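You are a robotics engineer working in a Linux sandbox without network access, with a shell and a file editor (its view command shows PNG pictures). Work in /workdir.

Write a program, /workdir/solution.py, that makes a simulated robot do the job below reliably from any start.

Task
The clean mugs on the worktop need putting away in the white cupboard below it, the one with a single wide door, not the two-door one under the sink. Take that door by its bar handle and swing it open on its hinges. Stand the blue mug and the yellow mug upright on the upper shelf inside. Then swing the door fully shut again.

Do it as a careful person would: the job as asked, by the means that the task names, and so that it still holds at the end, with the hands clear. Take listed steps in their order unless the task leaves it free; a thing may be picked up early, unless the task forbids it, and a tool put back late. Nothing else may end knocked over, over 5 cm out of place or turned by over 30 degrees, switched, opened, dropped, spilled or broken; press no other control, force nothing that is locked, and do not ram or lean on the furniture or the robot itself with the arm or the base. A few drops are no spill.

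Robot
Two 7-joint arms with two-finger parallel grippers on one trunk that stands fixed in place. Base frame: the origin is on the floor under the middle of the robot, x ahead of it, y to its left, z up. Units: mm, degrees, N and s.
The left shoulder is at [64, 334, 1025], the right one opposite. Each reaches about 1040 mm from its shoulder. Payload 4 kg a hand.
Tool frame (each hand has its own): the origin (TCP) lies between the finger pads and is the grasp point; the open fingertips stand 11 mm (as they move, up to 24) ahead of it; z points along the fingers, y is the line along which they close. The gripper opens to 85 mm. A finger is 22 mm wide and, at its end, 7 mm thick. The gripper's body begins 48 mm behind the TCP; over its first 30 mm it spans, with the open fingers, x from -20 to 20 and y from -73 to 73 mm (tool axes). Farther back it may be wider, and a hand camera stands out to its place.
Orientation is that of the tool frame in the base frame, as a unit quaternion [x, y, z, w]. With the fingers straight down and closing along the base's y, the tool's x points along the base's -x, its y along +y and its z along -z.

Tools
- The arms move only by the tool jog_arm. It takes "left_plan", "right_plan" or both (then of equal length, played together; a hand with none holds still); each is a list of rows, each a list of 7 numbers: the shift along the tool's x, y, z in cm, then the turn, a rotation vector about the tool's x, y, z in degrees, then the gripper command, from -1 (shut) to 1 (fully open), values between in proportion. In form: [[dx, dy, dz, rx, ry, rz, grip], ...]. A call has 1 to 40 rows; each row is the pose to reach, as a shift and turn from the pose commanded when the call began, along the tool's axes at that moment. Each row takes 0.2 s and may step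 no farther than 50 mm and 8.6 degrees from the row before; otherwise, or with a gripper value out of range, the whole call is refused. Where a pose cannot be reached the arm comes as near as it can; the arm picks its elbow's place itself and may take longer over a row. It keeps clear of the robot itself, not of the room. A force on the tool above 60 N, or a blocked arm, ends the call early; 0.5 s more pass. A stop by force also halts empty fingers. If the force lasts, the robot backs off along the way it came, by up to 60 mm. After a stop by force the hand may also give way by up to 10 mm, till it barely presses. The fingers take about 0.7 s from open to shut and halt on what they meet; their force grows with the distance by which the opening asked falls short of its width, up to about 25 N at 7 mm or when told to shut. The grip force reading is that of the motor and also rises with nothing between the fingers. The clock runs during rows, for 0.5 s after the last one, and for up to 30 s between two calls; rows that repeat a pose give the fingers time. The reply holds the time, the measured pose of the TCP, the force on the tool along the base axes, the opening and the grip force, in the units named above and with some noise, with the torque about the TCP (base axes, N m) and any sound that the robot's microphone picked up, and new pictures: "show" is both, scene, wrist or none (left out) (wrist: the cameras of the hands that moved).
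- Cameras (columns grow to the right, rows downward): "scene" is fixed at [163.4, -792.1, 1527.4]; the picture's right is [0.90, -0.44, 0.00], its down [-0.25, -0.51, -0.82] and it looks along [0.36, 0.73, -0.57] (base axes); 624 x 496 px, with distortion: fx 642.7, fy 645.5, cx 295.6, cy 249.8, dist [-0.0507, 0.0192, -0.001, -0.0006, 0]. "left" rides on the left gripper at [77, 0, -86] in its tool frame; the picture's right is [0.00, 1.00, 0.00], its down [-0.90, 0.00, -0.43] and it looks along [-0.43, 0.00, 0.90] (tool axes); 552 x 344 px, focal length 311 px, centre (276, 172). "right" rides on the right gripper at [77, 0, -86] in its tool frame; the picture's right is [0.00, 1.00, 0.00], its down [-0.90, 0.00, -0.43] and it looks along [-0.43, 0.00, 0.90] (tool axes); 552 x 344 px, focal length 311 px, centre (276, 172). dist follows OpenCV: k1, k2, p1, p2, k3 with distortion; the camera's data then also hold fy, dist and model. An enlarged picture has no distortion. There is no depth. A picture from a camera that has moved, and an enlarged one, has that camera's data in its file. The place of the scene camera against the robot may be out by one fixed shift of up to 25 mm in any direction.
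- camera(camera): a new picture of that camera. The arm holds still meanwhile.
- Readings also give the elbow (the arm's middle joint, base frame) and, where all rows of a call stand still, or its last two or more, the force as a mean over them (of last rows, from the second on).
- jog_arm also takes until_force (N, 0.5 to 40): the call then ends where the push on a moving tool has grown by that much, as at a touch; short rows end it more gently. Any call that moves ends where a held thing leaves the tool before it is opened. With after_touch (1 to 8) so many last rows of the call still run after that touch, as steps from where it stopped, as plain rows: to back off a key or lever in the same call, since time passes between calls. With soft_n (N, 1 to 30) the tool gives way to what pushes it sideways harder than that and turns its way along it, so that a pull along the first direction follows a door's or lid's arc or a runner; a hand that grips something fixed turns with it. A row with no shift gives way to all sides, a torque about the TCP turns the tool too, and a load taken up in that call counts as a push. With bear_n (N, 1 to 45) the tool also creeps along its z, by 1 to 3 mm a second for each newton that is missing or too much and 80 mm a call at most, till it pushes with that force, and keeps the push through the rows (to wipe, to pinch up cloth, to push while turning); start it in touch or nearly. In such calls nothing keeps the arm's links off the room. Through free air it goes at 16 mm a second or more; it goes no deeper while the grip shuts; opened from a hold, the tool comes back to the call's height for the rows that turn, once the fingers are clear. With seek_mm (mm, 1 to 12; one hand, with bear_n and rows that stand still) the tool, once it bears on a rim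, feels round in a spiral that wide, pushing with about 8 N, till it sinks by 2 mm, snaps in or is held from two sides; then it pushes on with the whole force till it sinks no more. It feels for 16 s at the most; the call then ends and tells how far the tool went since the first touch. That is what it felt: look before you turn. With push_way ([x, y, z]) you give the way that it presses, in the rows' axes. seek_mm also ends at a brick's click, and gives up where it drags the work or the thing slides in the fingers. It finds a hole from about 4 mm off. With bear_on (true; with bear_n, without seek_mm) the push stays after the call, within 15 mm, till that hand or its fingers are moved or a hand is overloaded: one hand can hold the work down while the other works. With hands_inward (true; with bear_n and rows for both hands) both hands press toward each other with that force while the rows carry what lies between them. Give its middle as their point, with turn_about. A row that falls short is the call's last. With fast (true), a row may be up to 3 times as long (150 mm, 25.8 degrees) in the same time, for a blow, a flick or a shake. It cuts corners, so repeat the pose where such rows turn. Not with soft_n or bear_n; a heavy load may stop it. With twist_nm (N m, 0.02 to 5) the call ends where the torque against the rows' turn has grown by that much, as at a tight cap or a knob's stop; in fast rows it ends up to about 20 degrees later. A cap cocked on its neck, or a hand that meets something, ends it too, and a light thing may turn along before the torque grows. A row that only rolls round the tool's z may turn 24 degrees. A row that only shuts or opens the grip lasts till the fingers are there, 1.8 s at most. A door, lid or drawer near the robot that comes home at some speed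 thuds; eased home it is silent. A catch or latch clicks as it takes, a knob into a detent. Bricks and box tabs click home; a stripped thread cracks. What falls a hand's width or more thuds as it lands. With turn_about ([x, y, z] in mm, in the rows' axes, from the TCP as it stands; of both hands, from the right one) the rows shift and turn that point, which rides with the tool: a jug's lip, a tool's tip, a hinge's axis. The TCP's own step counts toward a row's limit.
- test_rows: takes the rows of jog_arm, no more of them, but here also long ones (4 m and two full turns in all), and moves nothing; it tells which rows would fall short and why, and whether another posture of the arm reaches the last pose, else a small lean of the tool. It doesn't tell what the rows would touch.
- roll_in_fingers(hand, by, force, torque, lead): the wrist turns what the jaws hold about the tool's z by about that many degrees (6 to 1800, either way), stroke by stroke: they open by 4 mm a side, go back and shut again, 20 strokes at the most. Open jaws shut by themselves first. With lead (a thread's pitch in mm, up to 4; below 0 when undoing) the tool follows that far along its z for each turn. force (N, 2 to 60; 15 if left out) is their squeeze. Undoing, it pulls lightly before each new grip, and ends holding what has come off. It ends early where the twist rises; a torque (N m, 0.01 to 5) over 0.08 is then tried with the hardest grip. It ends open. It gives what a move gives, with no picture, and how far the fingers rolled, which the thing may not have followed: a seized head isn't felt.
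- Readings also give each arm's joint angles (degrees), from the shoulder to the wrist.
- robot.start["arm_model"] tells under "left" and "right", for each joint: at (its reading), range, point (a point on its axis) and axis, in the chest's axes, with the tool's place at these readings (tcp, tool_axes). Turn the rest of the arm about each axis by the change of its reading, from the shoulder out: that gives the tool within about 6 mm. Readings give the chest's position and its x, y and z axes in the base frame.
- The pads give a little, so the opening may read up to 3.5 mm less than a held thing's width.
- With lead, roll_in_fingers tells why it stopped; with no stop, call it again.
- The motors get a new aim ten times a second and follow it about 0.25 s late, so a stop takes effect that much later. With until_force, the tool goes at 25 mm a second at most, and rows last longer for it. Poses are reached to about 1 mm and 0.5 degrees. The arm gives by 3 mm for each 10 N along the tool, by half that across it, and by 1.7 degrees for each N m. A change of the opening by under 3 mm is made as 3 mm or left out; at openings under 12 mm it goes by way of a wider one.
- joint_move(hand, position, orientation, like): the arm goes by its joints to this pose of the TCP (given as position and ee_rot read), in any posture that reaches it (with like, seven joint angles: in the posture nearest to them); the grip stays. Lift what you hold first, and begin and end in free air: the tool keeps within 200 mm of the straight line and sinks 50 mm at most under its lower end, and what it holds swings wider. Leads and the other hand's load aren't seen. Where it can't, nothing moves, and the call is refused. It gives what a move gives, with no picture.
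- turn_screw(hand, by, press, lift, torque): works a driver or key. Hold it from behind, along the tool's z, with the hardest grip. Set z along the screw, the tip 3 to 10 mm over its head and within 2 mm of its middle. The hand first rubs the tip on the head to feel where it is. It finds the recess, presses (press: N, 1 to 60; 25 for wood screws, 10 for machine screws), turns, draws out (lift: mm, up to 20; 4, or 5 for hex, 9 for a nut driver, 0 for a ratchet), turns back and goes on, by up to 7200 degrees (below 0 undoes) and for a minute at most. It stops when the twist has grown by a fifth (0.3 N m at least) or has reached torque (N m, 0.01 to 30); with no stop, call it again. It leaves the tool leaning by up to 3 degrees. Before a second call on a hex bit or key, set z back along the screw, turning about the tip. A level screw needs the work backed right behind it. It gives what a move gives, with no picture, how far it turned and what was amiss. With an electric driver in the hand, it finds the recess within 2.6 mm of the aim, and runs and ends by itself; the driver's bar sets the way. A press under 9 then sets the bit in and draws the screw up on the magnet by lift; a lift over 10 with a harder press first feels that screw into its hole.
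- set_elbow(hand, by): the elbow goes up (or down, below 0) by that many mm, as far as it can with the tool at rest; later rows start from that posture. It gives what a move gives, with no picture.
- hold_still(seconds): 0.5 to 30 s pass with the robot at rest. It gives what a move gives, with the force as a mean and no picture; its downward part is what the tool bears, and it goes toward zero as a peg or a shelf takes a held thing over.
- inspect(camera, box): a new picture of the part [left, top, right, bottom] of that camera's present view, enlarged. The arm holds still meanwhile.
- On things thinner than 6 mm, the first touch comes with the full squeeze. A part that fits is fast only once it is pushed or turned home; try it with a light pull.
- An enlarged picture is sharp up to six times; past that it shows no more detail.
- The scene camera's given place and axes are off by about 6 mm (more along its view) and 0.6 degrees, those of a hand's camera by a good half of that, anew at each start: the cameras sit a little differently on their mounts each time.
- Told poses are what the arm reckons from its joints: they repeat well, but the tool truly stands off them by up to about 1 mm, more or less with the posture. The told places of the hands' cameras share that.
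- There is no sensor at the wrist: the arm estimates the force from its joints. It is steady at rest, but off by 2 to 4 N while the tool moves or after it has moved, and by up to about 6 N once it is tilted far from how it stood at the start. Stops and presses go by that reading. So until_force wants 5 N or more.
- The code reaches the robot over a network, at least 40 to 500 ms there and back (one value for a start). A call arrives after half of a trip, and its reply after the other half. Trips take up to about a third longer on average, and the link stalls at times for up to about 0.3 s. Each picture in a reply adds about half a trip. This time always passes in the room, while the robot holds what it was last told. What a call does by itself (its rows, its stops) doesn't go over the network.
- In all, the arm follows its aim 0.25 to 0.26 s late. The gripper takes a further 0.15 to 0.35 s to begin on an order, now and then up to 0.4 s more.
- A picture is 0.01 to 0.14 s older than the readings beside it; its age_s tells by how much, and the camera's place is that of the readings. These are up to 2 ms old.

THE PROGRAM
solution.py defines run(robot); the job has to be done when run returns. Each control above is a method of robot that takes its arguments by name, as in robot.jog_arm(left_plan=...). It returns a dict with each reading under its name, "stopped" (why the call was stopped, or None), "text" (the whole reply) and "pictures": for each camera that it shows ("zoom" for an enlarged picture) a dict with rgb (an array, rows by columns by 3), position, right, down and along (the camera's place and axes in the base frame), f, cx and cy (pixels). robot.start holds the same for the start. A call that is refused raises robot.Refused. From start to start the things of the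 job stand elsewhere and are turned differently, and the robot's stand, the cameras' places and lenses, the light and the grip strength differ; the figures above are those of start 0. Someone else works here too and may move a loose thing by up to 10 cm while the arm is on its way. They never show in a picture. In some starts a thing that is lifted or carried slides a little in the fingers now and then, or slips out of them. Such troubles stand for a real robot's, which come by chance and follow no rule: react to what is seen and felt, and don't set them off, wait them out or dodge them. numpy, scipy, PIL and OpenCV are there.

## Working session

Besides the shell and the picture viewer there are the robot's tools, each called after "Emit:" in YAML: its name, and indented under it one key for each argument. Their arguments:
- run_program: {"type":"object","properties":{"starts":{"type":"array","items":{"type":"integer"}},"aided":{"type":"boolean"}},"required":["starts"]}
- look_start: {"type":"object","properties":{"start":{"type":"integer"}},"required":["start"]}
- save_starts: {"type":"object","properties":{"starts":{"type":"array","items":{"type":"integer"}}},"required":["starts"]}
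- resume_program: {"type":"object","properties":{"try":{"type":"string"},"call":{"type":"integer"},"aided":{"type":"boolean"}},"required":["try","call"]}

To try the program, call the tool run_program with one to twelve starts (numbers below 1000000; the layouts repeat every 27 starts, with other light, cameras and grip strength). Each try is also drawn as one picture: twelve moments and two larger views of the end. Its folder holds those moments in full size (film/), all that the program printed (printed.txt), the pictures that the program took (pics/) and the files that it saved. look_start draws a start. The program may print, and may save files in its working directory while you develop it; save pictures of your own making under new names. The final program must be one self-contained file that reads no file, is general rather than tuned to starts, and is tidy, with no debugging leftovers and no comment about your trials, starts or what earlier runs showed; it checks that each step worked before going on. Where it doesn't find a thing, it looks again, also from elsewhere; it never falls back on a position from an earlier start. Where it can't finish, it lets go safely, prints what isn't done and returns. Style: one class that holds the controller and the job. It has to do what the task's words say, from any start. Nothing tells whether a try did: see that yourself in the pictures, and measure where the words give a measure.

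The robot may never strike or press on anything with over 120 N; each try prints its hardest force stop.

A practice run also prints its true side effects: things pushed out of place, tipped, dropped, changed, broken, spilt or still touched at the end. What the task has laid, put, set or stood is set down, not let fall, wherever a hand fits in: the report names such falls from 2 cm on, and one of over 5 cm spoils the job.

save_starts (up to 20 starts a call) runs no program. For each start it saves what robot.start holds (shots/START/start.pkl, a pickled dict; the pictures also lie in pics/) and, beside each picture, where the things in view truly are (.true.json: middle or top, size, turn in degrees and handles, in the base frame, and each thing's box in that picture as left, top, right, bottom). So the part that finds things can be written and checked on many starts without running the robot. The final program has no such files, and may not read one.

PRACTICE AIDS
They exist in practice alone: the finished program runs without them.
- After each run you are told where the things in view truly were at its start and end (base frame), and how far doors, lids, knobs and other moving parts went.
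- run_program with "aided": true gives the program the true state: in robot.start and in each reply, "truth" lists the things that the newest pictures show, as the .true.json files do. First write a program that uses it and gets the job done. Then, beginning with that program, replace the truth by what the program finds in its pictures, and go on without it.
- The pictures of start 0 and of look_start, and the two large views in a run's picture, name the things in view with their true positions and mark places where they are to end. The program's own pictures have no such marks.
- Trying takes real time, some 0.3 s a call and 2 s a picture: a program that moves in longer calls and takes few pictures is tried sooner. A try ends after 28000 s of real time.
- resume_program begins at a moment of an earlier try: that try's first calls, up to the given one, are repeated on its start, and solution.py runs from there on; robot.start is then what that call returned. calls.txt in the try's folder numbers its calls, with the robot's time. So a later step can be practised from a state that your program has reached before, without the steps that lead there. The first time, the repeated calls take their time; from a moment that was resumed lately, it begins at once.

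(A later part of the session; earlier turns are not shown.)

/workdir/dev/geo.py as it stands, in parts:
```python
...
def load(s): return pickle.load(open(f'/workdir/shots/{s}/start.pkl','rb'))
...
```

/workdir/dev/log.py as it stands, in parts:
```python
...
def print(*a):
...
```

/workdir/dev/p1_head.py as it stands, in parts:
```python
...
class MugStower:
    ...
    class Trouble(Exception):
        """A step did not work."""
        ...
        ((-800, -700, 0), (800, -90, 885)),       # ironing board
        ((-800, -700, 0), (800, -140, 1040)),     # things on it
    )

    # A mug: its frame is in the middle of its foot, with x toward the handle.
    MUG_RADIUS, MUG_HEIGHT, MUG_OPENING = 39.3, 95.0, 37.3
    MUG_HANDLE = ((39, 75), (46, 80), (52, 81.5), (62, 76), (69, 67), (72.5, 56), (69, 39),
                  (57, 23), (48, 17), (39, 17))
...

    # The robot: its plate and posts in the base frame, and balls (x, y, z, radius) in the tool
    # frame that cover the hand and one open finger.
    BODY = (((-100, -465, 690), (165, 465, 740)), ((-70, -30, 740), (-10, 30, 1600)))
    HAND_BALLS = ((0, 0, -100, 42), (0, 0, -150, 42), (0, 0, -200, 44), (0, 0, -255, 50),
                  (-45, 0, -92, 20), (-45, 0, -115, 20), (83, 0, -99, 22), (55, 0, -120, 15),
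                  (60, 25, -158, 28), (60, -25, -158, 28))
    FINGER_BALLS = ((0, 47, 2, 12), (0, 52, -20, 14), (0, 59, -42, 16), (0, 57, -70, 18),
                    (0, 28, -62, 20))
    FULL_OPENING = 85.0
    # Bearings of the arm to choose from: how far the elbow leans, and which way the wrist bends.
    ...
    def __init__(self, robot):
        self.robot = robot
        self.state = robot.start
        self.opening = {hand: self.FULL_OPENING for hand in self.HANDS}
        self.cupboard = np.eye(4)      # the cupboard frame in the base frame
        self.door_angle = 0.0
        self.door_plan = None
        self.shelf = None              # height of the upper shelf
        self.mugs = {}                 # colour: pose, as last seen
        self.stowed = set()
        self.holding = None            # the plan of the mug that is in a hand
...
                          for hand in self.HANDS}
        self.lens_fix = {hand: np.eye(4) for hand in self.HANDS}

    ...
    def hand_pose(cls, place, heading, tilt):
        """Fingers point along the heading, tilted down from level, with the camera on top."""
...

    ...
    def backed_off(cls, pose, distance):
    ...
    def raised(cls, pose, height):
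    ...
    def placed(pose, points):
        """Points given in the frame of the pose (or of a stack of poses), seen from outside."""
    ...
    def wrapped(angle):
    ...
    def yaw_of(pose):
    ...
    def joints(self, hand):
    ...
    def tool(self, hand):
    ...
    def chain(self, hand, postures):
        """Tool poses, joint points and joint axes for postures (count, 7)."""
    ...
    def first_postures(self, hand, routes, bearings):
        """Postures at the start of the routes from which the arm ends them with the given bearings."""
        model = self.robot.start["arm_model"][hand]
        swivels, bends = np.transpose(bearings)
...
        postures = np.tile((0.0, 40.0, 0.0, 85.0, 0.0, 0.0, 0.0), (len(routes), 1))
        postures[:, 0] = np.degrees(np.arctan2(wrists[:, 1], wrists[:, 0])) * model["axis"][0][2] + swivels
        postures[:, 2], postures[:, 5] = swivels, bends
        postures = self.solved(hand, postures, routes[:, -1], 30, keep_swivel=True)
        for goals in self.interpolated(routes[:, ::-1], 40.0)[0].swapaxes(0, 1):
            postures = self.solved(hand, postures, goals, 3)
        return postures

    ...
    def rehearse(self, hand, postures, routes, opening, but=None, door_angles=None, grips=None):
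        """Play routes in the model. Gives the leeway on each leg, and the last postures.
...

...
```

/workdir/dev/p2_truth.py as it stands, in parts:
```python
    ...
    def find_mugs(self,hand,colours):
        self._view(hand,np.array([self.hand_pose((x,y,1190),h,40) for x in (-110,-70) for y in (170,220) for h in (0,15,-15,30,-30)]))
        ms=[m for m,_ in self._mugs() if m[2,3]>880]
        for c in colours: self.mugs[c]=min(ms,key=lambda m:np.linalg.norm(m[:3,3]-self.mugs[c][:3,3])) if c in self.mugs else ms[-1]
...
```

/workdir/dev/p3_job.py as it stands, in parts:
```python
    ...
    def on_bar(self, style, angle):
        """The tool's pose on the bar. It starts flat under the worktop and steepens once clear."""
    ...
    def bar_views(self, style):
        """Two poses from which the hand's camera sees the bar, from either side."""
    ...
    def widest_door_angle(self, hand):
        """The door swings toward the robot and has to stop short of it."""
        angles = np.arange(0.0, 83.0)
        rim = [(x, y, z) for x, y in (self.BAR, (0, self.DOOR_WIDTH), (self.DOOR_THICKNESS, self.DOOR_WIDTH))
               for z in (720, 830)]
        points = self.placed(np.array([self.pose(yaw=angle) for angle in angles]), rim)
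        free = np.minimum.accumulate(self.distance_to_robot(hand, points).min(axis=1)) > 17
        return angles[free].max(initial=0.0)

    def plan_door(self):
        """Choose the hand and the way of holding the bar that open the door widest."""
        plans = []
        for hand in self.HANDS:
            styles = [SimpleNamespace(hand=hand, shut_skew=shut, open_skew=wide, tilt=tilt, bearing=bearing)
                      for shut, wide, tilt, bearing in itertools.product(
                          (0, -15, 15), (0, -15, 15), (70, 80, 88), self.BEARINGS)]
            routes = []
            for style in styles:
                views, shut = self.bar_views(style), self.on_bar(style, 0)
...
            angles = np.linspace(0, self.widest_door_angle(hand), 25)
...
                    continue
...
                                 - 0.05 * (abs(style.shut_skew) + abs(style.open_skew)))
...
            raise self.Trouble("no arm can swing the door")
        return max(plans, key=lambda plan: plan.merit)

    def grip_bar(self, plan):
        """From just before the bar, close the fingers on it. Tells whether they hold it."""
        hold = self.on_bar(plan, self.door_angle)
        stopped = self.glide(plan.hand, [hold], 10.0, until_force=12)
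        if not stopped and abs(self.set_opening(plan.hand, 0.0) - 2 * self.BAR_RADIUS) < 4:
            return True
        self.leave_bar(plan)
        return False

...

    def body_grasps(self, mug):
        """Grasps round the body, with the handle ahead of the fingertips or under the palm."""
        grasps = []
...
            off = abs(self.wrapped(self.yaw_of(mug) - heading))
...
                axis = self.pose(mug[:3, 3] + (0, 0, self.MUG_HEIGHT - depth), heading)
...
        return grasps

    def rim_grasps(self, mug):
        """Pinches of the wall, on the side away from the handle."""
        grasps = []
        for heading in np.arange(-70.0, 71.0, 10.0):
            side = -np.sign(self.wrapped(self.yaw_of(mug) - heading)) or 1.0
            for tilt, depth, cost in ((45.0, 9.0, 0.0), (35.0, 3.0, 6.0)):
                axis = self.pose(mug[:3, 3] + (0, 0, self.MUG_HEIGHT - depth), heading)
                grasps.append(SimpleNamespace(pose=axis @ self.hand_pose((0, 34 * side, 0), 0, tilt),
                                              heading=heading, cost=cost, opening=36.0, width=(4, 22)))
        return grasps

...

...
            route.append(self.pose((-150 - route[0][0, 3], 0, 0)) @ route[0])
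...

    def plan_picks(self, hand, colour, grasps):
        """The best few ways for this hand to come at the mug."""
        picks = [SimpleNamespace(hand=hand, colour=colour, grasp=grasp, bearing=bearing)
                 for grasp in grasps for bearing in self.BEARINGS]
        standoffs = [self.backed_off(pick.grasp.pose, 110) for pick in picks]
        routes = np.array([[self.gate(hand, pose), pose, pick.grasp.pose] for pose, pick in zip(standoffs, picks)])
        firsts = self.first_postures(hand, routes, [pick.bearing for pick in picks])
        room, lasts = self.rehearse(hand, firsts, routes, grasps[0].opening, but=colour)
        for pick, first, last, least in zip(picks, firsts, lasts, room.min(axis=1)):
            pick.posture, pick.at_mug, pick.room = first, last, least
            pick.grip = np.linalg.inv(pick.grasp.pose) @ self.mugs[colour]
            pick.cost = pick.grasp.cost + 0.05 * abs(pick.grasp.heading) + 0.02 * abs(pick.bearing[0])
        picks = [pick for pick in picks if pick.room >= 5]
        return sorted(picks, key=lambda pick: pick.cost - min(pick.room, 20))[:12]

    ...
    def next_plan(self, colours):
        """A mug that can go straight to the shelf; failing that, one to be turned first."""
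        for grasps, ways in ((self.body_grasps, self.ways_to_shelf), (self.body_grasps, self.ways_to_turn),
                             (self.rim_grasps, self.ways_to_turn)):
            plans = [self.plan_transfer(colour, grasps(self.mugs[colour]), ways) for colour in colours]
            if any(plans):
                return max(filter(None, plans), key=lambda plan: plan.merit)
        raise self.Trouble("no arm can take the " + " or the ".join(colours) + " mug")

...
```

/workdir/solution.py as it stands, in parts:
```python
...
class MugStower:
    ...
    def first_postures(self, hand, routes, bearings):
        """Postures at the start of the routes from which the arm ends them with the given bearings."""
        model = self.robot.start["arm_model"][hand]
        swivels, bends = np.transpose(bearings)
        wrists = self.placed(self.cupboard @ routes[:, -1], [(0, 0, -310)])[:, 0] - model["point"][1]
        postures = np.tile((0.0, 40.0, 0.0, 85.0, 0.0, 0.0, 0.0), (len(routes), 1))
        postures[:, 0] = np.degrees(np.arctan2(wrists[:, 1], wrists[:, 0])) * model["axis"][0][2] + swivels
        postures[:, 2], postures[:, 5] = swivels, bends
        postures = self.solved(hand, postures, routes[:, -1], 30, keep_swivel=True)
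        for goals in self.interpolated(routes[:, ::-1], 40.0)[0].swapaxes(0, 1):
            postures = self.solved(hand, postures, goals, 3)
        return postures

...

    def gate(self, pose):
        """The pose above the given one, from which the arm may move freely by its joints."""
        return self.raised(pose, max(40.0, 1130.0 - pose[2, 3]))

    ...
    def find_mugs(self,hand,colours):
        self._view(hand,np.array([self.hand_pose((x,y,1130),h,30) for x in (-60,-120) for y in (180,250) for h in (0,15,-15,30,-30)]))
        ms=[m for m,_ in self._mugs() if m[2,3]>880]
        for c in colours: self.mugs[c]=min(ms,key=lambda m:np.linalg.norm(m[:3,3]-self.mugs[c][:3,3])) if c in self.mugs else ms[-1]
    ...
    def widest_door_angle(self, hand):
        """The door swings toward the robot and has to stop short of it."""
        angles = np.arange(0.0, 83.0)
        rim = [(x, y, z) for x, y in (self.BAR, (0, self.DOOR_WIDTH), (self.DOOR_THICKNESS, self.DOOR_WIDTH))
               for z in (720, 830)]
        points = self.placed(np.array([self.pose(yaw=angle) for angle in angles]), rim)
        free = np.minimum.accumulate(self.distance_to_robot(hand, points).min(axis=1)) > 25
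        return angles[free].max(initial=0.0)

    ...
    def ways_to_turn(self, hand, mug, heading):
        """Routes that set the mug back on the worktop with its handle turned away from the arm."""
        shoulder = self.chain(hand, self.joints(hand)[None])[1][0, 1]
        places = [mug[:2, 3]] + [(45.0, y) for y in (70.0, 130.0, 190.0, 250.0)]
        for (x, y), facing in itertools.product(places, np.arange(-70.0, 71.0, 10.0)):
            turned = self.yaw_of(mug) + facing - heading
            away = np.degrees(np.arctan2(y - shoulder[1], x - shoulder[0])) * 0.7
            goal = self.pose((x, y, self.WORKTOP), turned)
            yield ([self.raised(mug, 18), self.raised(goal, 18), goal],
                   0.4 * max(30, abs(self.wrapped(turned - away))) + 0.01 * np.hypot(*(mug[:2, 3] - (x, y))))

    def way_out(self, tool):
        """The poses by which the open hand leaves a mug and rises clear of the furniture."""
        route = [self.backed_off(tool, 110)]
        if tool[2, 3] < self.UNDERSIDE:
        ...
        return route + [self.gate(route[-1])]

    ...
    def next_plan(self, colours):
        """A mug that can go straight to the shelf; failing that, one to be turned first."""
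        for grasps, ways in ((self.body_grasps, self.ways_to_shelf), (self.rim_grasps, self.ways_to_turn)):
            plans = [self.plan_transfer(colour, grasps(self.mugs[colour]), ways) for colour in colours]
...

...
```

View /workdir/dev/m.png

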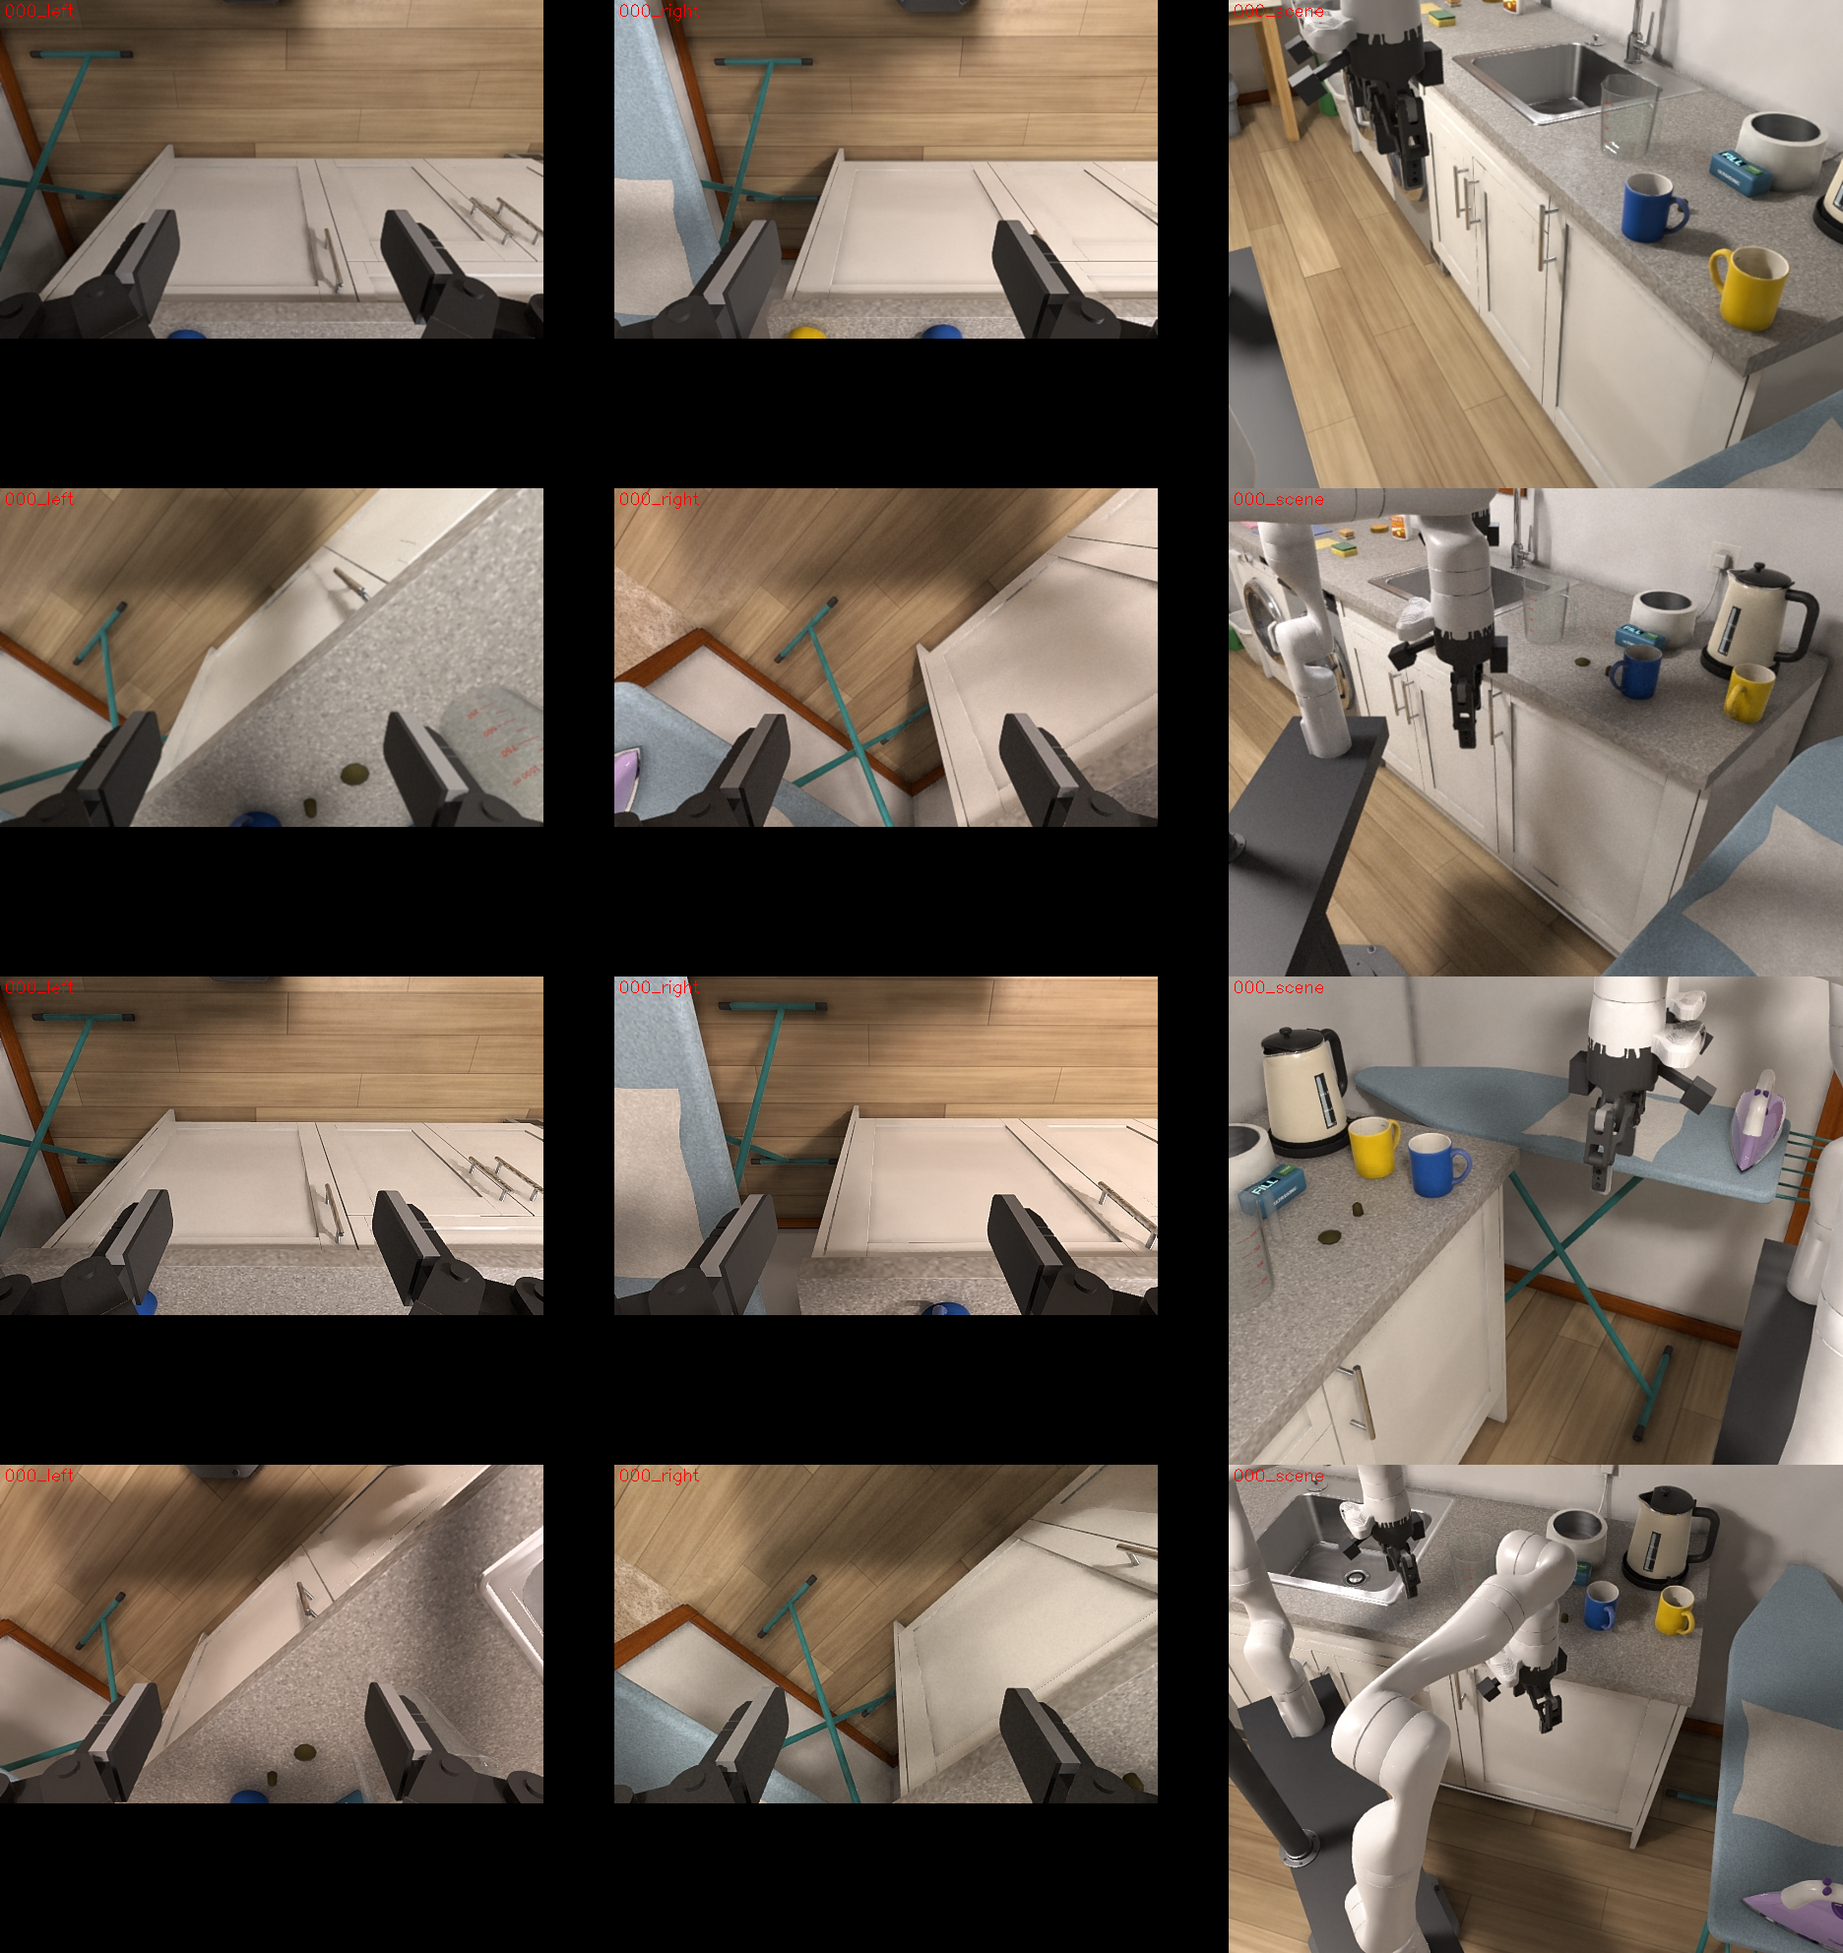

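```bash
cd /workdir; python - <<'E'
import re
h=open('dev/p1_head.py').read()
old=h[h.index('    def gate(self, pose):'):]
new='''    def gate(self, hand, pose):
        """A pose above the given one and within reach, from which the arm may move by its joints."""
        pose = self.raised(pose, max(40.0, 1130.0 - pose[2, 3]))
        shoulder = self.placed(np.linalg.inv(self.cupboard), self.shoulders[hand][None])[0]
        arm = self.backed_off(pose, 310)[:3, 3] - shoulder
        excess = 1 - np.sqrt(max(700.0 ** 2 - arm[2] ** 2, 0)) / np.hypot(*arm[:2])
        return self.pose((*(-max(excess, 0) * arm[:2]), 0)) @ pose
'''
h=h.replace(old,new)
h=h.replace("""        self.lens_fix =""","""        self.shoulders = {hand: np.add(robot.start["arm_model"][hand]["point"][1], robot.start["chest position"])
                          for hand in self.HANDS}
        self.lens_fix =""")
h=h.replace("""        wrists = self.placed(self.cupboard @ routes[:, -1], [(0, 0, -310)])[:, 0] - model["point"][1]""","""        wrists = self.placed(self.cupboard @ routes[:, -1], [(0, 0, -310)])[:, 0] - self.shoulders[hand]""")
open('dev/p1_head.py','w').write(h)
j=open('dev/p3_job.py').read()
j=j.replace("self.gate(","self.gate(hand, ")
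j=j.replace("def way_out(self, tool)","def way_out(self, hand, tool)").replace("self.way_out(","self.way_out(hand, ")
j=j.replace(".min(axis=1)) > 25",".min(axis=1)) > 17")
old=j[j.index('    def plan_door(self):'):j.index('    def grip_bar')]
new='''    def plan_door(self):
        """Choose the hand and the way of holding the bar that open the door widest."""
        plans = []
        for hand in self.HANDS:
            styles = [SimpleNamespace(hand=hand, shut_skew=shut, open_skew=wide, tilt=tilt, bearing=bearing)
                      for shut, wide, tilt, bearing in itertools.product(
                          (0, -15, 15), (0, -15, 15), (70, 80, 88), self.BEARINGS)]
            routes = []
            for style in styles:
                views, shut = self.bar_views(style), self.on_bar(style, 0)
                routes.append([self.gate(hand, views[0]), *views, self.backed_off(shut, 80), shut])
            firsts = self.first_postures(hand, np.array(routes), [style.bearing for style in styles])
            room, postures = self.rehearse(hand, firsts, np.array(routes), 45.0)
            angles = np.linspace(0, self.widest_door_angle(hand), 25)
            for span in zip(angles, angles[1:]):
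                arcs = np.array([[self.on_bar(style, angle) for angle in span] for style in styles])
                swing, postures = self.rehearse(hand, postures, arcs, 25.0, door_angles=span)
                room = np.c_[room, swing]
                if span[1] < 50:
                    continue
                exits = np.array([[hold, *self.way_out(hand, hold, 80)] for hold in arcs[:, 1]])
                leaving, _ = self.rehearse(hand, postures, exits, 45.0, door_angles=[span[1]] * 3)
                for style, first, along in zip(styles, firsts, np.c_[room, leaving]):
                    if along.min() >= 8:
                        merit = (span[1] + 0.5 * min(along.min(), 20) + 0.1 * np.minimum(along, 30).mean()
                                 - 0.05 * (abs(style.shut_skew) + abs(style.open_skew)))
                        plans.append(SimpleNamespace(**vars(style), posture=first, angle=span[1], merit=merit))
        if not plans:
            raise self.Trouble("no arm can swing the door")
        return max(plans, key=lambda plan: plan.merit)

'''
j=j.replace(old,new)
j=j.replace("), 90)]","), 80)]")
old=j[j.index('    def way_out(self'):j.index('    def plan_picks')]
new='''    def way_out(self, hand, tool, distance=110):
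        """The poses by which the open hand withdraws and rises clear of the furniture."""
        route = [self.backed_off(tool, distance)]
        if tool[2, 3] < self.BAR_ENDS[0]:
            route.append(self.pose((-150 - route[0][0, 3], 0, 0)) @ route[0])
        return route + [self.gate(hand, route[-1])]

'''
j=j.replace(old,new)
old=j[j.index('    def body_grasps(self'):j.index('    def rim_grasps')]
new='''    def body_grasps(self, mug):
        """Grasps round the body, with the handle ahead of the fingertips or under the palm."""
        grasps = []
        for heading, (tilt, depth, short, (least, most), cost) in itertools.product(
                np.arange(-75.0, 76.0, 5.0), self.BODY_GRASPS):
            off = abs(self.wrapped(self.yaw_of(mug) - heading))
            if least <= off <= most:
                tight = 0.3 * max(0, 20 - (off - least if least else most - off))
                axis = self.pose(mug[:3, 3] + (0, 0, self.MUG_HEIGHT - depth), heading)
                grasps.append(SimpleNamespace(pose=axis @ self.hand_pose((-short, 0, 0), 0, tilt), heading=heading,
                                              cost=cost + tight, opening=self.FULL_OPENING, width=(72, 83)))
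        return grasps

'''
j=j.replace(old,new)
j=j.replace("""((self.body_grasps, self.ways_to_shelf), (self.rim_grasps, self.ways_to_turn)):""","""((self.body_grasps, self.ways_to_shelf), (self.body_grasps, self.ways_to_turn),
                             (self.rim_grasps, self.ways_to_turn)):""")
j=j.replace("shoulder = self.chain(hand, self.joints(hand)[None])[1][0, 1]","shoulder = self.placed(np.linalg.inv(self.cupboard), self.shoulders[hand][None])[0]")
open('dev/p3_job.py','w').write(j)
h=open('dev/p1_head.py').read()
h=h.replace("""
    # The robot: its plate""","""    # Grasps round its body: the hand's tilt, how far the TCP is below the rim and short of the axis,
    # the angles between heading and handle at which the fingers clear the handle, and a cost.
    BODY_GRASPS = ((30, 34, 2, (0, 54), 0), (20, 34, 2, (0, 54), 2), (40, 22, 2, (156, 180), 8),
                   (30, 13, 4, (158, 180), 16), (50, 14, 4, (132, 180), 22))

    # The robot: its plate""")
open('dev/p1_head.py','w').write(h)
t=open('dev/p2_truth.py').read()
t=t.replace("self.gate(","self.gate(hand, ").replace("self.hand_pose((x,y,1130),h,30) for x in (-60,-120) for y in (180,250)","self.hand_pose((x,y,1190),h,40) for x in (-110,-70) for y in (170,220)")
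open('dev/p2_truth.py','w').write(t)
E
cat dev/p1_head.py dev/p2_truth.py dev/p3_job.py > dev/sol_truth.py; python dev/offplan.py 0 1 2 3 5 7 8 10 13 14 15 | cut -c1-170
python - <<'E'
import pickle
L=pickle.load(open('/workdir/runs/007_start1/log.pkl','rb'))
r=L[138][2]; print({k:v for k,v in r.items() if k not in('text','truth')}); p=L[5][2]['pictures']['right']; print({k:v for k,v in p.items() if k!='rgb'}); print(L[0][2]['pictures']['scene'].keys())
E
```

```text
0 [ 768. -358.] door left 79/79 0 -15 80 (0, 40) [  44.   12.   17.  107. -104.  -22.   87.] merit 86 5.7s
     blue [ 11. 292.] yaw -61 left open 85.0 head -30.0 gcost 0 room 40 lift 940.0 to [125. 395. 520.] -41 6.0s
     yellow [17. 43.] yaw 101 right open 85.0 head -65.0 gcost 11 room 21 lift 940.0 to [125. 170. 520.] 156 5.3s
1 [867.  78.] door right 82/82 0 0 70 (0, -40) [  69.   31.   -3.   77. -119.  -27.  109.] merit 93 5.8s
     blue [104. 227.] yaw 157 left open 85.0 head -20.0 gcost 8 room 21 lift 940.0 to [125. 170. 520.] 167 3.9s
     yellow [188.  23.] yaw 176 left open 85.0 head -25.0 gcost 22 room 35 lift 940.0 to [125. 320. 520.] -149 3.4s
2 [ 718. -308.] door left 64/64 15 0 80 (0, -40) [  37.   11.   -3.  108. -105.  -47.   77.] merit 74 4.3s
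     blue [ 42. 190.] yaw -161 left open 85.0 head 15.0 gcost 8 room 20 lift 940.0 to [125. 395. 520.] 174 7.4s
     yellow [179. 180.] yaw -99 left open 85.0 head -50.0 gcost 5 room 25 lift 940.0 to [125. 170. 520.] -79 1.6s
3 [867.   7.] door right 82/82 0 0 70 (-30, -40) [ 45.  27. -33.  90. -95. -34.  94.] merit 95 5.8s
     blue [169. 222.] yaw -72 left open 85.0 head -40.0 gcost 0 room 35 lift 940.0 to [125. 170. 520.] -42 3.0s
     yellow [179.  23.] yaw 162 left open 85.0 head -30.0 gcost 19 room 35 lift 940.0 to [125. 320. 520.] -158 2.4s
5 [ 768. -408.] door left 76/79 0 -15 80 (0, -40) [  43.   16.    9.  102. -106.  -29.   86.] merit 83 5.4s
     yellow [51. 37.] yaw -4 right open 85.0 head 30.0 gcost 0 room 20 lift 940.0 to [125. 170. 520.] -44 3.0s
     blue [ 40. 185.] yaw -85 left open 85.0 head -55.0 gcost 0 room 40 lift 940.0 to [125. 395. 520.] -40 1.4s
7 [867.  78.] door right 82/82 0 0 70 (0, -40) [  69.   31.   -3.   77. -119.  -27.  109.] merit 93 5.7s
     blue [ 1. 12.] yaw 2 left open 85.0 head -10.0 gcost 0 room 29 lift 940.0 to [125. 170. 520.] 2 5.2s
     yellow [184.  28.] yaw 172 left open 85.0 head -20.0 gcost 19 room 26 lift 940.0 to [125. 320. 520.] -158 3.4s
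8 [ 768. -458.] door left 69/79 15 -15 80 (30, -40) [  61.   29.   20.   82. -124.  -51.   89.] merit 78 5.4s
     blue [ 13. 276.] yaw -50 left open 85.0 head -20.0 gcost 0 room 31 lift 940.0 to [125. 395. 520.] -60 3.6s
     yellow [114.  92.] yaw -142 right open 85.0 head 35.0 gcost 8 room 21 lift 940.0 to [125. 245. 520.] 173 1.6s
10 [ 768. -308.] door left 79/79 0 0 80 (0, -40) [  46.   10.   27.  111. -102.  -15.   88.] merit 86 5.2s
     yellow [121.  73.] yaw 140 right open 85.0 head -40.0 gcost 8 room 14 lift 940.0 to [125. 245. 520.] -170 1.9s
     blue [ 82. 204.] yaw 90 right open 85.0 head 60.0 gcost 0 room 34 lift 928.0 to [ 82. 204. 910.] -10 8.3s
     blue [ 82. 204.] yaw -10 left open 85.0 head 0.0 gcost 0 room 34 lift 940.0 to [125. 395. 520.] -0 1.4s
13 [867.  78.] door right 82/82 0 0 70 (0, -40) [  69.   31.   -3.   77. -119.  -27.  109.] merit 93 5.6s
     blue [27. 17.] yaw 180 left open 85.0 head -15.0 gcost 11 room 21 lift 940.0 to [125. 170. 520.] -175 5.6s
     yellow [151.   8.] yaw 94 left open 85.0 head -70.0 gcost 12 room 21 lift 940.0 to [125. 320. 520.] 174 3.4s
14 [ 718. -358.] door left 64/64 0 0 80 (0, 40) [ 43.   7.   9. 114. -99. -28.  81.] merit 75 4.2s
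     yellow [ 28. 208.] yaw 126 right open 85.0 head 75.0 gcost 5 room 32 lift 940.0 to [125. 395. 520.] 61 3.1s
     blue [153. 225.] yaw 28 right open 85.0 head 0.0 gcost 0 room 36 lift 940.0 to [125. 170. 520.] -2 5.2s
15 [ 867. -134.] door right 82/82 0 0 80 (-30, -40) [ 40.   8. -20. 112. -91. -14.  86.] merit 93 6.2s
     blue [143. 236.] yaw -147 right open 85.0 head 20.0 gcost 11 room 21 lift 940.0 to [125. 170. 520.] -177 8.1s
     yellow [174.  60.] yaw -140 left open 36.0 head -60.0 gcost 6 room 24 lift 928.0 to [ 45. 250. 910.] -70 4.1s
     yellow [ 45. 250.] yaw -70 left open 85.0 head -40.0 gcost 0 room 40 lift 940.0 to [125. 320. 520.] -40 1.3s
{'stopped': "stopped in row 9 (right hand): the force on the tool changed by as much as was asked; the commanded pose now lies on the row's line, as far along as the tool got", 'time': 310.8, 'left_position': [294.2, 390.8, 1246.0], 'left_ee_rot': [0.989, 0.132, 0.059, -0.01], 'left_ft_force': [-0.6, 0.5, 0.6], 'left_ft_torque': [-0.05, -0.15, -0.19], 'left_grip_width': 85.2, 'left_finger_force': 0.1, 'left_joint angles': [-12.3, -12.0, 1.5, 80.2, 0.7, 104.9, -1.2], 'left_elbow': [-26.0, 317.0, 1436.0], 'right_position': [446.2, 449.9, 799.4], 'right_ee_rot': [0.8, 0.333, 0.46, -0.192], 'right_ft_force': [-6.3, -3.8, -1.2], 'right_ft_torque': [-0.39, -0.43, 0.0], 'right_grip_width': 11.6, 'right_finger_force': 34.9, 'right_joint angles': [74.7, 69.6, 7.2, 64.1, -67.6, -20.9, 45.8], 'right_elbow': [169.9, 48.9, 1170.9], "right joints allow a turn about the tool's z of": [320.0, -360.0], 'chest position': [0.0, 0.0, 1024.6], 'chest axes': [[1.0, 0.0, 0.0001], [0.0, 1.0, 0.0], [-0.0001, 0.0, 1.0]], 'heard': 'click', 'stopped in row 9 (right hand)': "the force on the tool changed by as much as was asked; the commanded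 pose now lies on the row's line, as far along as the tool got", 'pictures': {}}
{'position': array([396.6, 321.9, 954. ]), 'right': array([ 0.7081, -0.7061,  0.0058]), 'down': array([-0.5781, -0.5843, -0.5696]), 'along': array([ 0.4056,  0.3999, -0.8219]), 'f': 311.0, 'cx': 276.0, 'cy': 172.0, 'age_s': 0.034}
dict_keys(['position', 'right', 'down', 'along', 'f', 'cx', 'cy', 'fy', 'dist', 'model', 'age_s', 'rgb'])
```

```bash
cd /workdir; sed -i "/print('shelf'/d" dev/p2_truth.py; cat dev/p1_head.py dev/p2_truth.py dev/p3_job.py dev/log.py > solution.py
```

```text
(no output)
```

Emit:
run_program:
  starts: [0,2,3,4,5,8,13,15]
  aided: true

```text
start 0: the program ran to its end; ended at 284 s after 102 calls; force stops 0; side effects: none; picture: runs/008_start0/film.png
truly, at the start (base frame, mm): laundry counter cupboard door middle [777.0, -60.0, 510.0], turned to 0.0 degrees (shut 0.0, open 94.0); mug middle [788.0, -83.0, 957.0], turned -61.0 degrees; mug middle [781.0, -296.0, 957.0], turned 101.0 degrees
truly, at the end (base frame, mm): laundry counter cupboard door middle [777.0, -60.0, 510.0], turned to -0.0 degrees (shut 0.0, open 94.0); iron heat dial middle [290.0, -665.0, 958.0], turned to 0.0 degrees (shut 0.0, open 270.0); iron middle [290.0, -650.0, 955.0], turned -90.0 degrees
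truly, parts that move: laundry counter cupboard door turns from 0 (shut) to 94 (open) degrees: 0 at the start, 0 to 78.7 on the way, -0 at the end; ultrasonic cleaner start key slides from 0 (shut) to 2 (open) mm: -0 at the start, -0 to -0 on the way, -0 at the end; right laundry counter sink cupboard door turns from 0 (shut) to 94 (open) degrees: 0 at the start, 0 to 0 on the way, 0 at the end; kettle switch turns from 0 (shut) to 14 (open) degrees: 0 at the start, 0 to 0 on the way, 0 at the end; iron heat dial turns from 0 (shut) to 270 (open) degrees: 0 at the start, 0 to 0 on the way, 0 at the end

start 2: the program ran to its end; ended at 263 s after 99 calls; force stops 0; side effects: none; picture: runs/008_start2/film.png
truly, at the start (base frame, mm): laundry counter cupboard door middle [727.0, -10.0, 510.0], turned to 0.0 degrees (shut 0.0, open 94.0); mug middle [742.0, -124.0, 957.0], turned -161.0 degrees; mug middle [894.0, -147.0, 957.0], turned -99.0 degrees
truly, at the end (base frame, mm): laundry counter cupboard door middle [727.0, -10.0, 510.0], turned to -0.0 degrees (shut 0.0, open 94.0); iron heat dial middle [240.0, -615.0, 958.0], turned to 0.0 degrees (shut 0.0, open 270.0); iron middle [240.0, -600.0, 955.0], turned -90.0 degrees
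truly, parts that move: laundry counter cupboard door turns from 0 (shut) to 94 (open) degrees: 0 at the start, 0 to 65.1 on the way, -0 at the end; ultrasonic cleaner start key slides from 0 (shut) to 2 (open) mm: -0 at the start, -0 to -0 on the way, -0 at the end; right laundry counter sink cupboard door turns from 0 (shut) to 94 (open) degrees: 0 at the start, 0 to 0 on the way, 0 at the end; kettle switch turns from 0 (shut) to 14 (open) degrees: 0 at the start, 0 to 0 on the way, 0 at the end; kettle lid turns from 0 (shut) to 82 (open) degrees: -0 at the start, -0 to -0 on the way, -0 at the end; iron heat dial turns from 0 (shut) to 270 (open) degrees: 0 at the start, 0 to 0 on the way, 0 at the end

start 3: the program ran to its end; ended at 248 s after 102 calls; force stops 0; side effects: none; picture: runs/008_start3/film.png
truly, at the start (base frame, mm): laundry counter cupboard door middle [662.0, 224.0, 510.0], turned to 0.0 degrees (shut 0.0, open 94.0); mug middle [846.0, 275.0, 957.0], turned -27.0 degrees; mug middle [960.0, 141.0, 957.0], turned -153.0 degrees; measuring jug middle [592.0, 508.0, 982.0], turned -45.0 degrees; brooch middle [670.0, 373.0, 916.0], turned -135.0 degrees
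truly, at the end (base frame, mm): laundry counter cupboard door middle [662.0, 224.0, 510.0], turned to 0.0 degrees (shut 0.0, open 94.0); mug middle [854.0, 217.0, 567.0], turned 3.0 degrees; laundry counter cupboard top shelf top [866.0, 428.0, 520.0], turned -45.0 degrees; mug middle [720.0, 304.0, 567.0], turned -117.0 degrees; measuring jug middle [592.0, 508.0, 982.0], turned -45.0 degrees
truly, parts that move: laundry counter cupboard door turns from 0 (shut) to 94 (open) degrees: 0 at the start, 0 to 82.8 on the way, 0 at the end; ultrasonic cleaner start key slides from 0 (shut) to 2 (open) mm: -0 at the start, -0 to -0 on the way, -0 at the end; right laundry counter sink cupboard door turns from 0 (shut) to 94 (open) degrees: 0 at the start, 0 to 0 on the way, 0 at the end; kettle lid turns from 0 (shut) to 82 (open) degrees: -0 at the start, -0 to -0 on the way, -0 at the end; kettle switch turns from 0 (shut) to 14 (open) degrees: 0 at the start, 0 to 0 on the way, 0 at the end

start 4: the program ran to its end; ended at 238 s after 101 calls; force stops 0; side effects: none; picture: runs/008_start4/film.png
truly, at the start (base frame, mm): laundry counter cupboard door middle [662.0, 154.0, 510.0], turned to 0.0 degrees (shut 0.0, open 94.0); mug middle [801.0, 179.0, 957.0], turned -113.0 degrees; mug middle [863.0, 14.0, 957.0], turned 34.0 degrees; measuring jug middle [593.0, 437.0, 982.0], turned -45.0 degrees
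truly, at the end (base frame, mm): laundry counter cupboard door middle [662.0, 154.0, 510.0], turned to -0.0 degrees (shut 0.0, open 94.0); mug middle [717.0, 238.0, 567.0], turned -137.0 degrees; measuring jug middle [593.0, 437.0, 982.0], turned -45.0 degrees
truly, parts that move: laundry counter cupboard door turns from 0 (shut) to 94 (open) degrees: 0 at the start, 0 to 82.8 on the way, -0 at the end; ultrasonic cleaner start key slides from 0 (shut) to 2 (open) mm: -0 at the start, -0 to -0 on the way, -0 at the end; right laundry counter sink cupboard door turns from 0 (shut) to 94 (open) degrees: 0 at the start, 0 to 0 on the way, 0 at the end; kettle switch turns from 0 (shut) to 14 (open) degrees: 0 at the start, 0 to 0 on the way, 0 at the end

start 5: the program ran to its end; ended at 286 s after 101 calls; force stops 0; side effects: none; picture: runs/008_start5/film.png
truly, at the start (base frame, mm): laundry counter cupboard door middle [777.0, -110.0, 510.0], turned to 0.0 degrees (shut 0.0, open 94.0); mug middle [810.0, -242.0, 957.0], turned -85.0 degrees; mug middle [838.0, -372.0, 957.0], turned -4.0 degrees
truly, at the end (base frame, mm): laundry counter cupboard door middle [777.0, -110.0, 510.0], turned to -0.0 degrees (shut 0.0, open 94.0); iron heat dial middle [290.0, -715.0, 958.0], turned to 0.0 degrees (shut 0.0, open 270.0)
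truly, parts that move: laundry counter cupboard door turns from 0 (shut) to 94 (open) degrees: 0 at the start, 0 to 75.9 on the way, -0 at the end; right laundry counter sink cupboard door turns from 0 (shut) to 94 (open) degrees: 0 at the start, 0 to 0 on the way, 0 at the end; kettle switch turns from 0 (shut) to 14 (open) degrees: 0 at the start, 0 to 0 on the way, 0 at the end; ultrasonic cleaner start key slides from 0 (shut) to 2 (open) mm: -0 at the start, -0 to -0 on the way, -0 at the end; iron heat dial turns from 0 (shut) to 270 (open) degrees: 0 at the start, 0 to 0 on the way, 0 at the end

start 8: the program crashed; ended at 212 s after 86 calls; force stops 0; side effects: mug is still touched; picture: runs/008_start8/film.png
truly, at the start (base frame, mm): laundry counter cupboard door middle [777.0, -160.0, 510.0], turned to 0.0 degrees (shut 0.0, open 94.0); mug middle [793.0, -197.0, 957.0], turned -50.0 degrees; mug middle [867.0, -378.0, 957.0], turned -142.0 degrees
truly, at the end (base frame, mm): laundry counter cupboard door middle [491.0, -345.0, 510.0], turned to 69.6 degrees (shut 0.0, open 94.0); mug middle [904.0, -79.0, 567.0], turned -58.0 degrees; laundry counter cupboard top shelf top [1065.0, -160.0, 520.0], turned -90.0 degrees; mug middle [885.0, -212.0, 567.0], turned 169.0 degrees; thimble middle [888.0, -140.0, 921.0], turned -180.0 degrees; brooch middle [888.0, -60.0, 916.0], turned -180.0 degrees; ultrasonic cleaner start key middle [1045.0, -146.0, 958.0], slid to -0.0 (shut 0.0, open 2.0); kettle switch middle [1051.0, -387.0, 948.0], turned to 0.0 degrees (shut 0.0, open 14.0); kettle base middle [1148.0, -332.0, 921.0], turned -90.0 degrees; ultrasonic cleaner middle [1127.0, -110.0, 960.0], turned -90.0 degrees
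truly, parts that move: laundry counter cupboard door turns from 0 (shut) to 94 (open) degrees: 0 at the start, 0 to 69.6 on the way, 69.6 at the end; ultrasonic cleaner start key slides from 0 (shut) to 2 (open) mm: -0 at the start, -0 to -0 on the way, -0 at the end; right laundry counter sink cupboard door turns from 0 (shut) to 94 (open) degrees: 0 at the start, 0 to 0 on the way, 0 at the end; kettle switch turns from 0 (shut) to 14 (open) degrees: 0 at the start, 0 to 0 on the way, 0 at the end; kettle lid turns from 0 (shut) to 82 (open) degrees: -0 at the start, -0 to -0 on the way, -0 at the end
Traceback (most recent call last):
  File "solution.py", line 759, in run
    try: MugStower(p).run()
         ~~~~~~~~~~~~~~~~^^
  File "solution.py", line 712, in run
    self.stow_mugs()
    ~~~~~~~~~~~~~~^^
  File "solution.py", line 703, in stow_mugs
    self.carry(plan)
    ~~~~~~~~~~^^^^^^
  File "solution.py", line 747, in g
    t=_tm.process_time(); print('>',name,*[x for x in a if isinstance(x,(str,list)) and len(str(x))<40]); r=f(self,*a,**k)
                                                                                                            ~^^^^^^^^^^^^^
  File "solution.py", line 649, in carry
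    return self.set_down(plan, plan.route[-1])
           ~~~~~~~~~~~~~^^^^^^^^^^^^^^^^^^^^^^
  File "solution.py", line 747, in g
    t=_tm.process_time(); print('>',name,*[x for x in a if isinstance(x,(str,list)) and len(str(x))<40]); r=f(self,*a,**k)
                                                                                                            ~^^^^^^^^^^^^^
  File "solution.py", line 663, in set_down
    raise self.Trouble(f"the {plan.colour} mug would not stand")
<run_path>.MugStower.Trouble: the yellow mug would not stand

start 13: the program ran to its end; ended at 285 s after 110 calls; force stops 0; side effects: none; picture: runs/008_start13/film.png
truly, at the start (base frame, mm): laundry counter cupboard door middle [662.0, 295.0, 510.0], turned to 0.0 degrees (shut 0.0, open 94.0); mug middle [861.0, 96.0, 957.0], turned -135.0 degrees; mug middle [954.0, 203.0, 957.0], turned 139.0 degrees; measuring jug middle [592.0, 579.0, 982.0], turned -45.0 degrees; brooch middle [670.0, 444.0, 916.0], turned -135.0 degrees; thimble middle [727.0, 388.0, 921.0], turned -135.0 degrees
truly, at the end (base frame, mm): laundry counter cupboard door middle [662.0, 295.0, 510.0], turned to 0.0 degrees (shut 0.0, open 94.0); mug middle [820.0, 275.0, 567.0], turned -144.0 degrees; laundry counter cupboard top shelf top [866.0, 498.0, 520.0], turned -45.0 degrees; mug middle [715.0, 381.0, 567.0], turned -142.0 degrees; measuring jug middle [592.0, 579.0, 982.0], turned -45.0 degrees
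truly, parts that move: laundry counter cupboard door turns from 0 (shut) to 94 (open) degrees: 0 at the start, 0 to 82.9 on the way, 0 at the end; ultrasonic cleaner start key slides from 0 (shut) to 2 (open) mm: -0 at the start, -0 to -0 on the way, -0 at the end; right laundry counter sink cupboard door turns from 0 (shut) to 94 (open) degrees: 0 at the start, 0 to 0 on the way, 0 at the end; kettle switch turns from 0 (shut) to 14 (open) degrees: 0 at the start, 0 to 0 on the way, 0 at the end; kettle lid turns from 0 (shut) to 82 (open) degrees: -0 at the start, -0 to -0 on the way, -0 at the end

start 15: the program ran to its end; ended at 280 s after 124 calls; force stops 0; side effects: none; picture: runs/008_start15/film.png
truly, at the start (base frame, mm): laundry counter cupboard door middle [662.0, 83.0, 510.0], turned to 0.0 degrees (shut 0.0, open 94.0); mug middle [797.0, 115.0, 957.0], turned -102.0 degrees; mug middle [946.0, 13.0, 957.0], turned -95.0 degrees; measuring jug middle [593.0, 366.0, 982.0], turned -45.0 degrees
truly, at the end (base frame, mm): laundry counter cupboard door middle [662.0, 83.0, 510.0], turned to 0.0 degrees (shut 0.0, open 94.0); mug middle [821.0, 61.0, 567.0], turned -130.0 degrees; laundry counter cupboard top shelf top [866.0, 286.0, 520.0], turned -45.0 degrees; mug middle [748.0, 184.0, 567.0], turned 8.0 degrees; measuring jug middle [593.0, 366.0, 982.0], turned -45.0 degrees
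truly, parts that move: laundry counter cupboard door turns from 0 (shut) to 94 (open) degrees: 0 at the start, 0 to 82.8 on the way, 0 at the end; ultrasonic cleaner start key slides from 0 (shut) to 2 (open) mm: -0 at the start, -0 to -0 on the way, -0 at the end; right laundry counter sink cupboard door turns from 0 (shut) to 94 (open) degrees: 0 at the start, 0 to 0 on the way, 0 at the end; iron heat dial turns from 0 (shut) to 270 (open) degrees: 0 at the start, 0 to 0 on the way, 0 at the end; kettle switch turns from 0 (shut) to 14 (open) degrees: 0 at the start, 0 to 0 on the way, 0 at the end; kettle lid turns from 0 (shut) to 82 (open) degrees: -0 at the start, -0 to -0 on the way, -0 at the end
```

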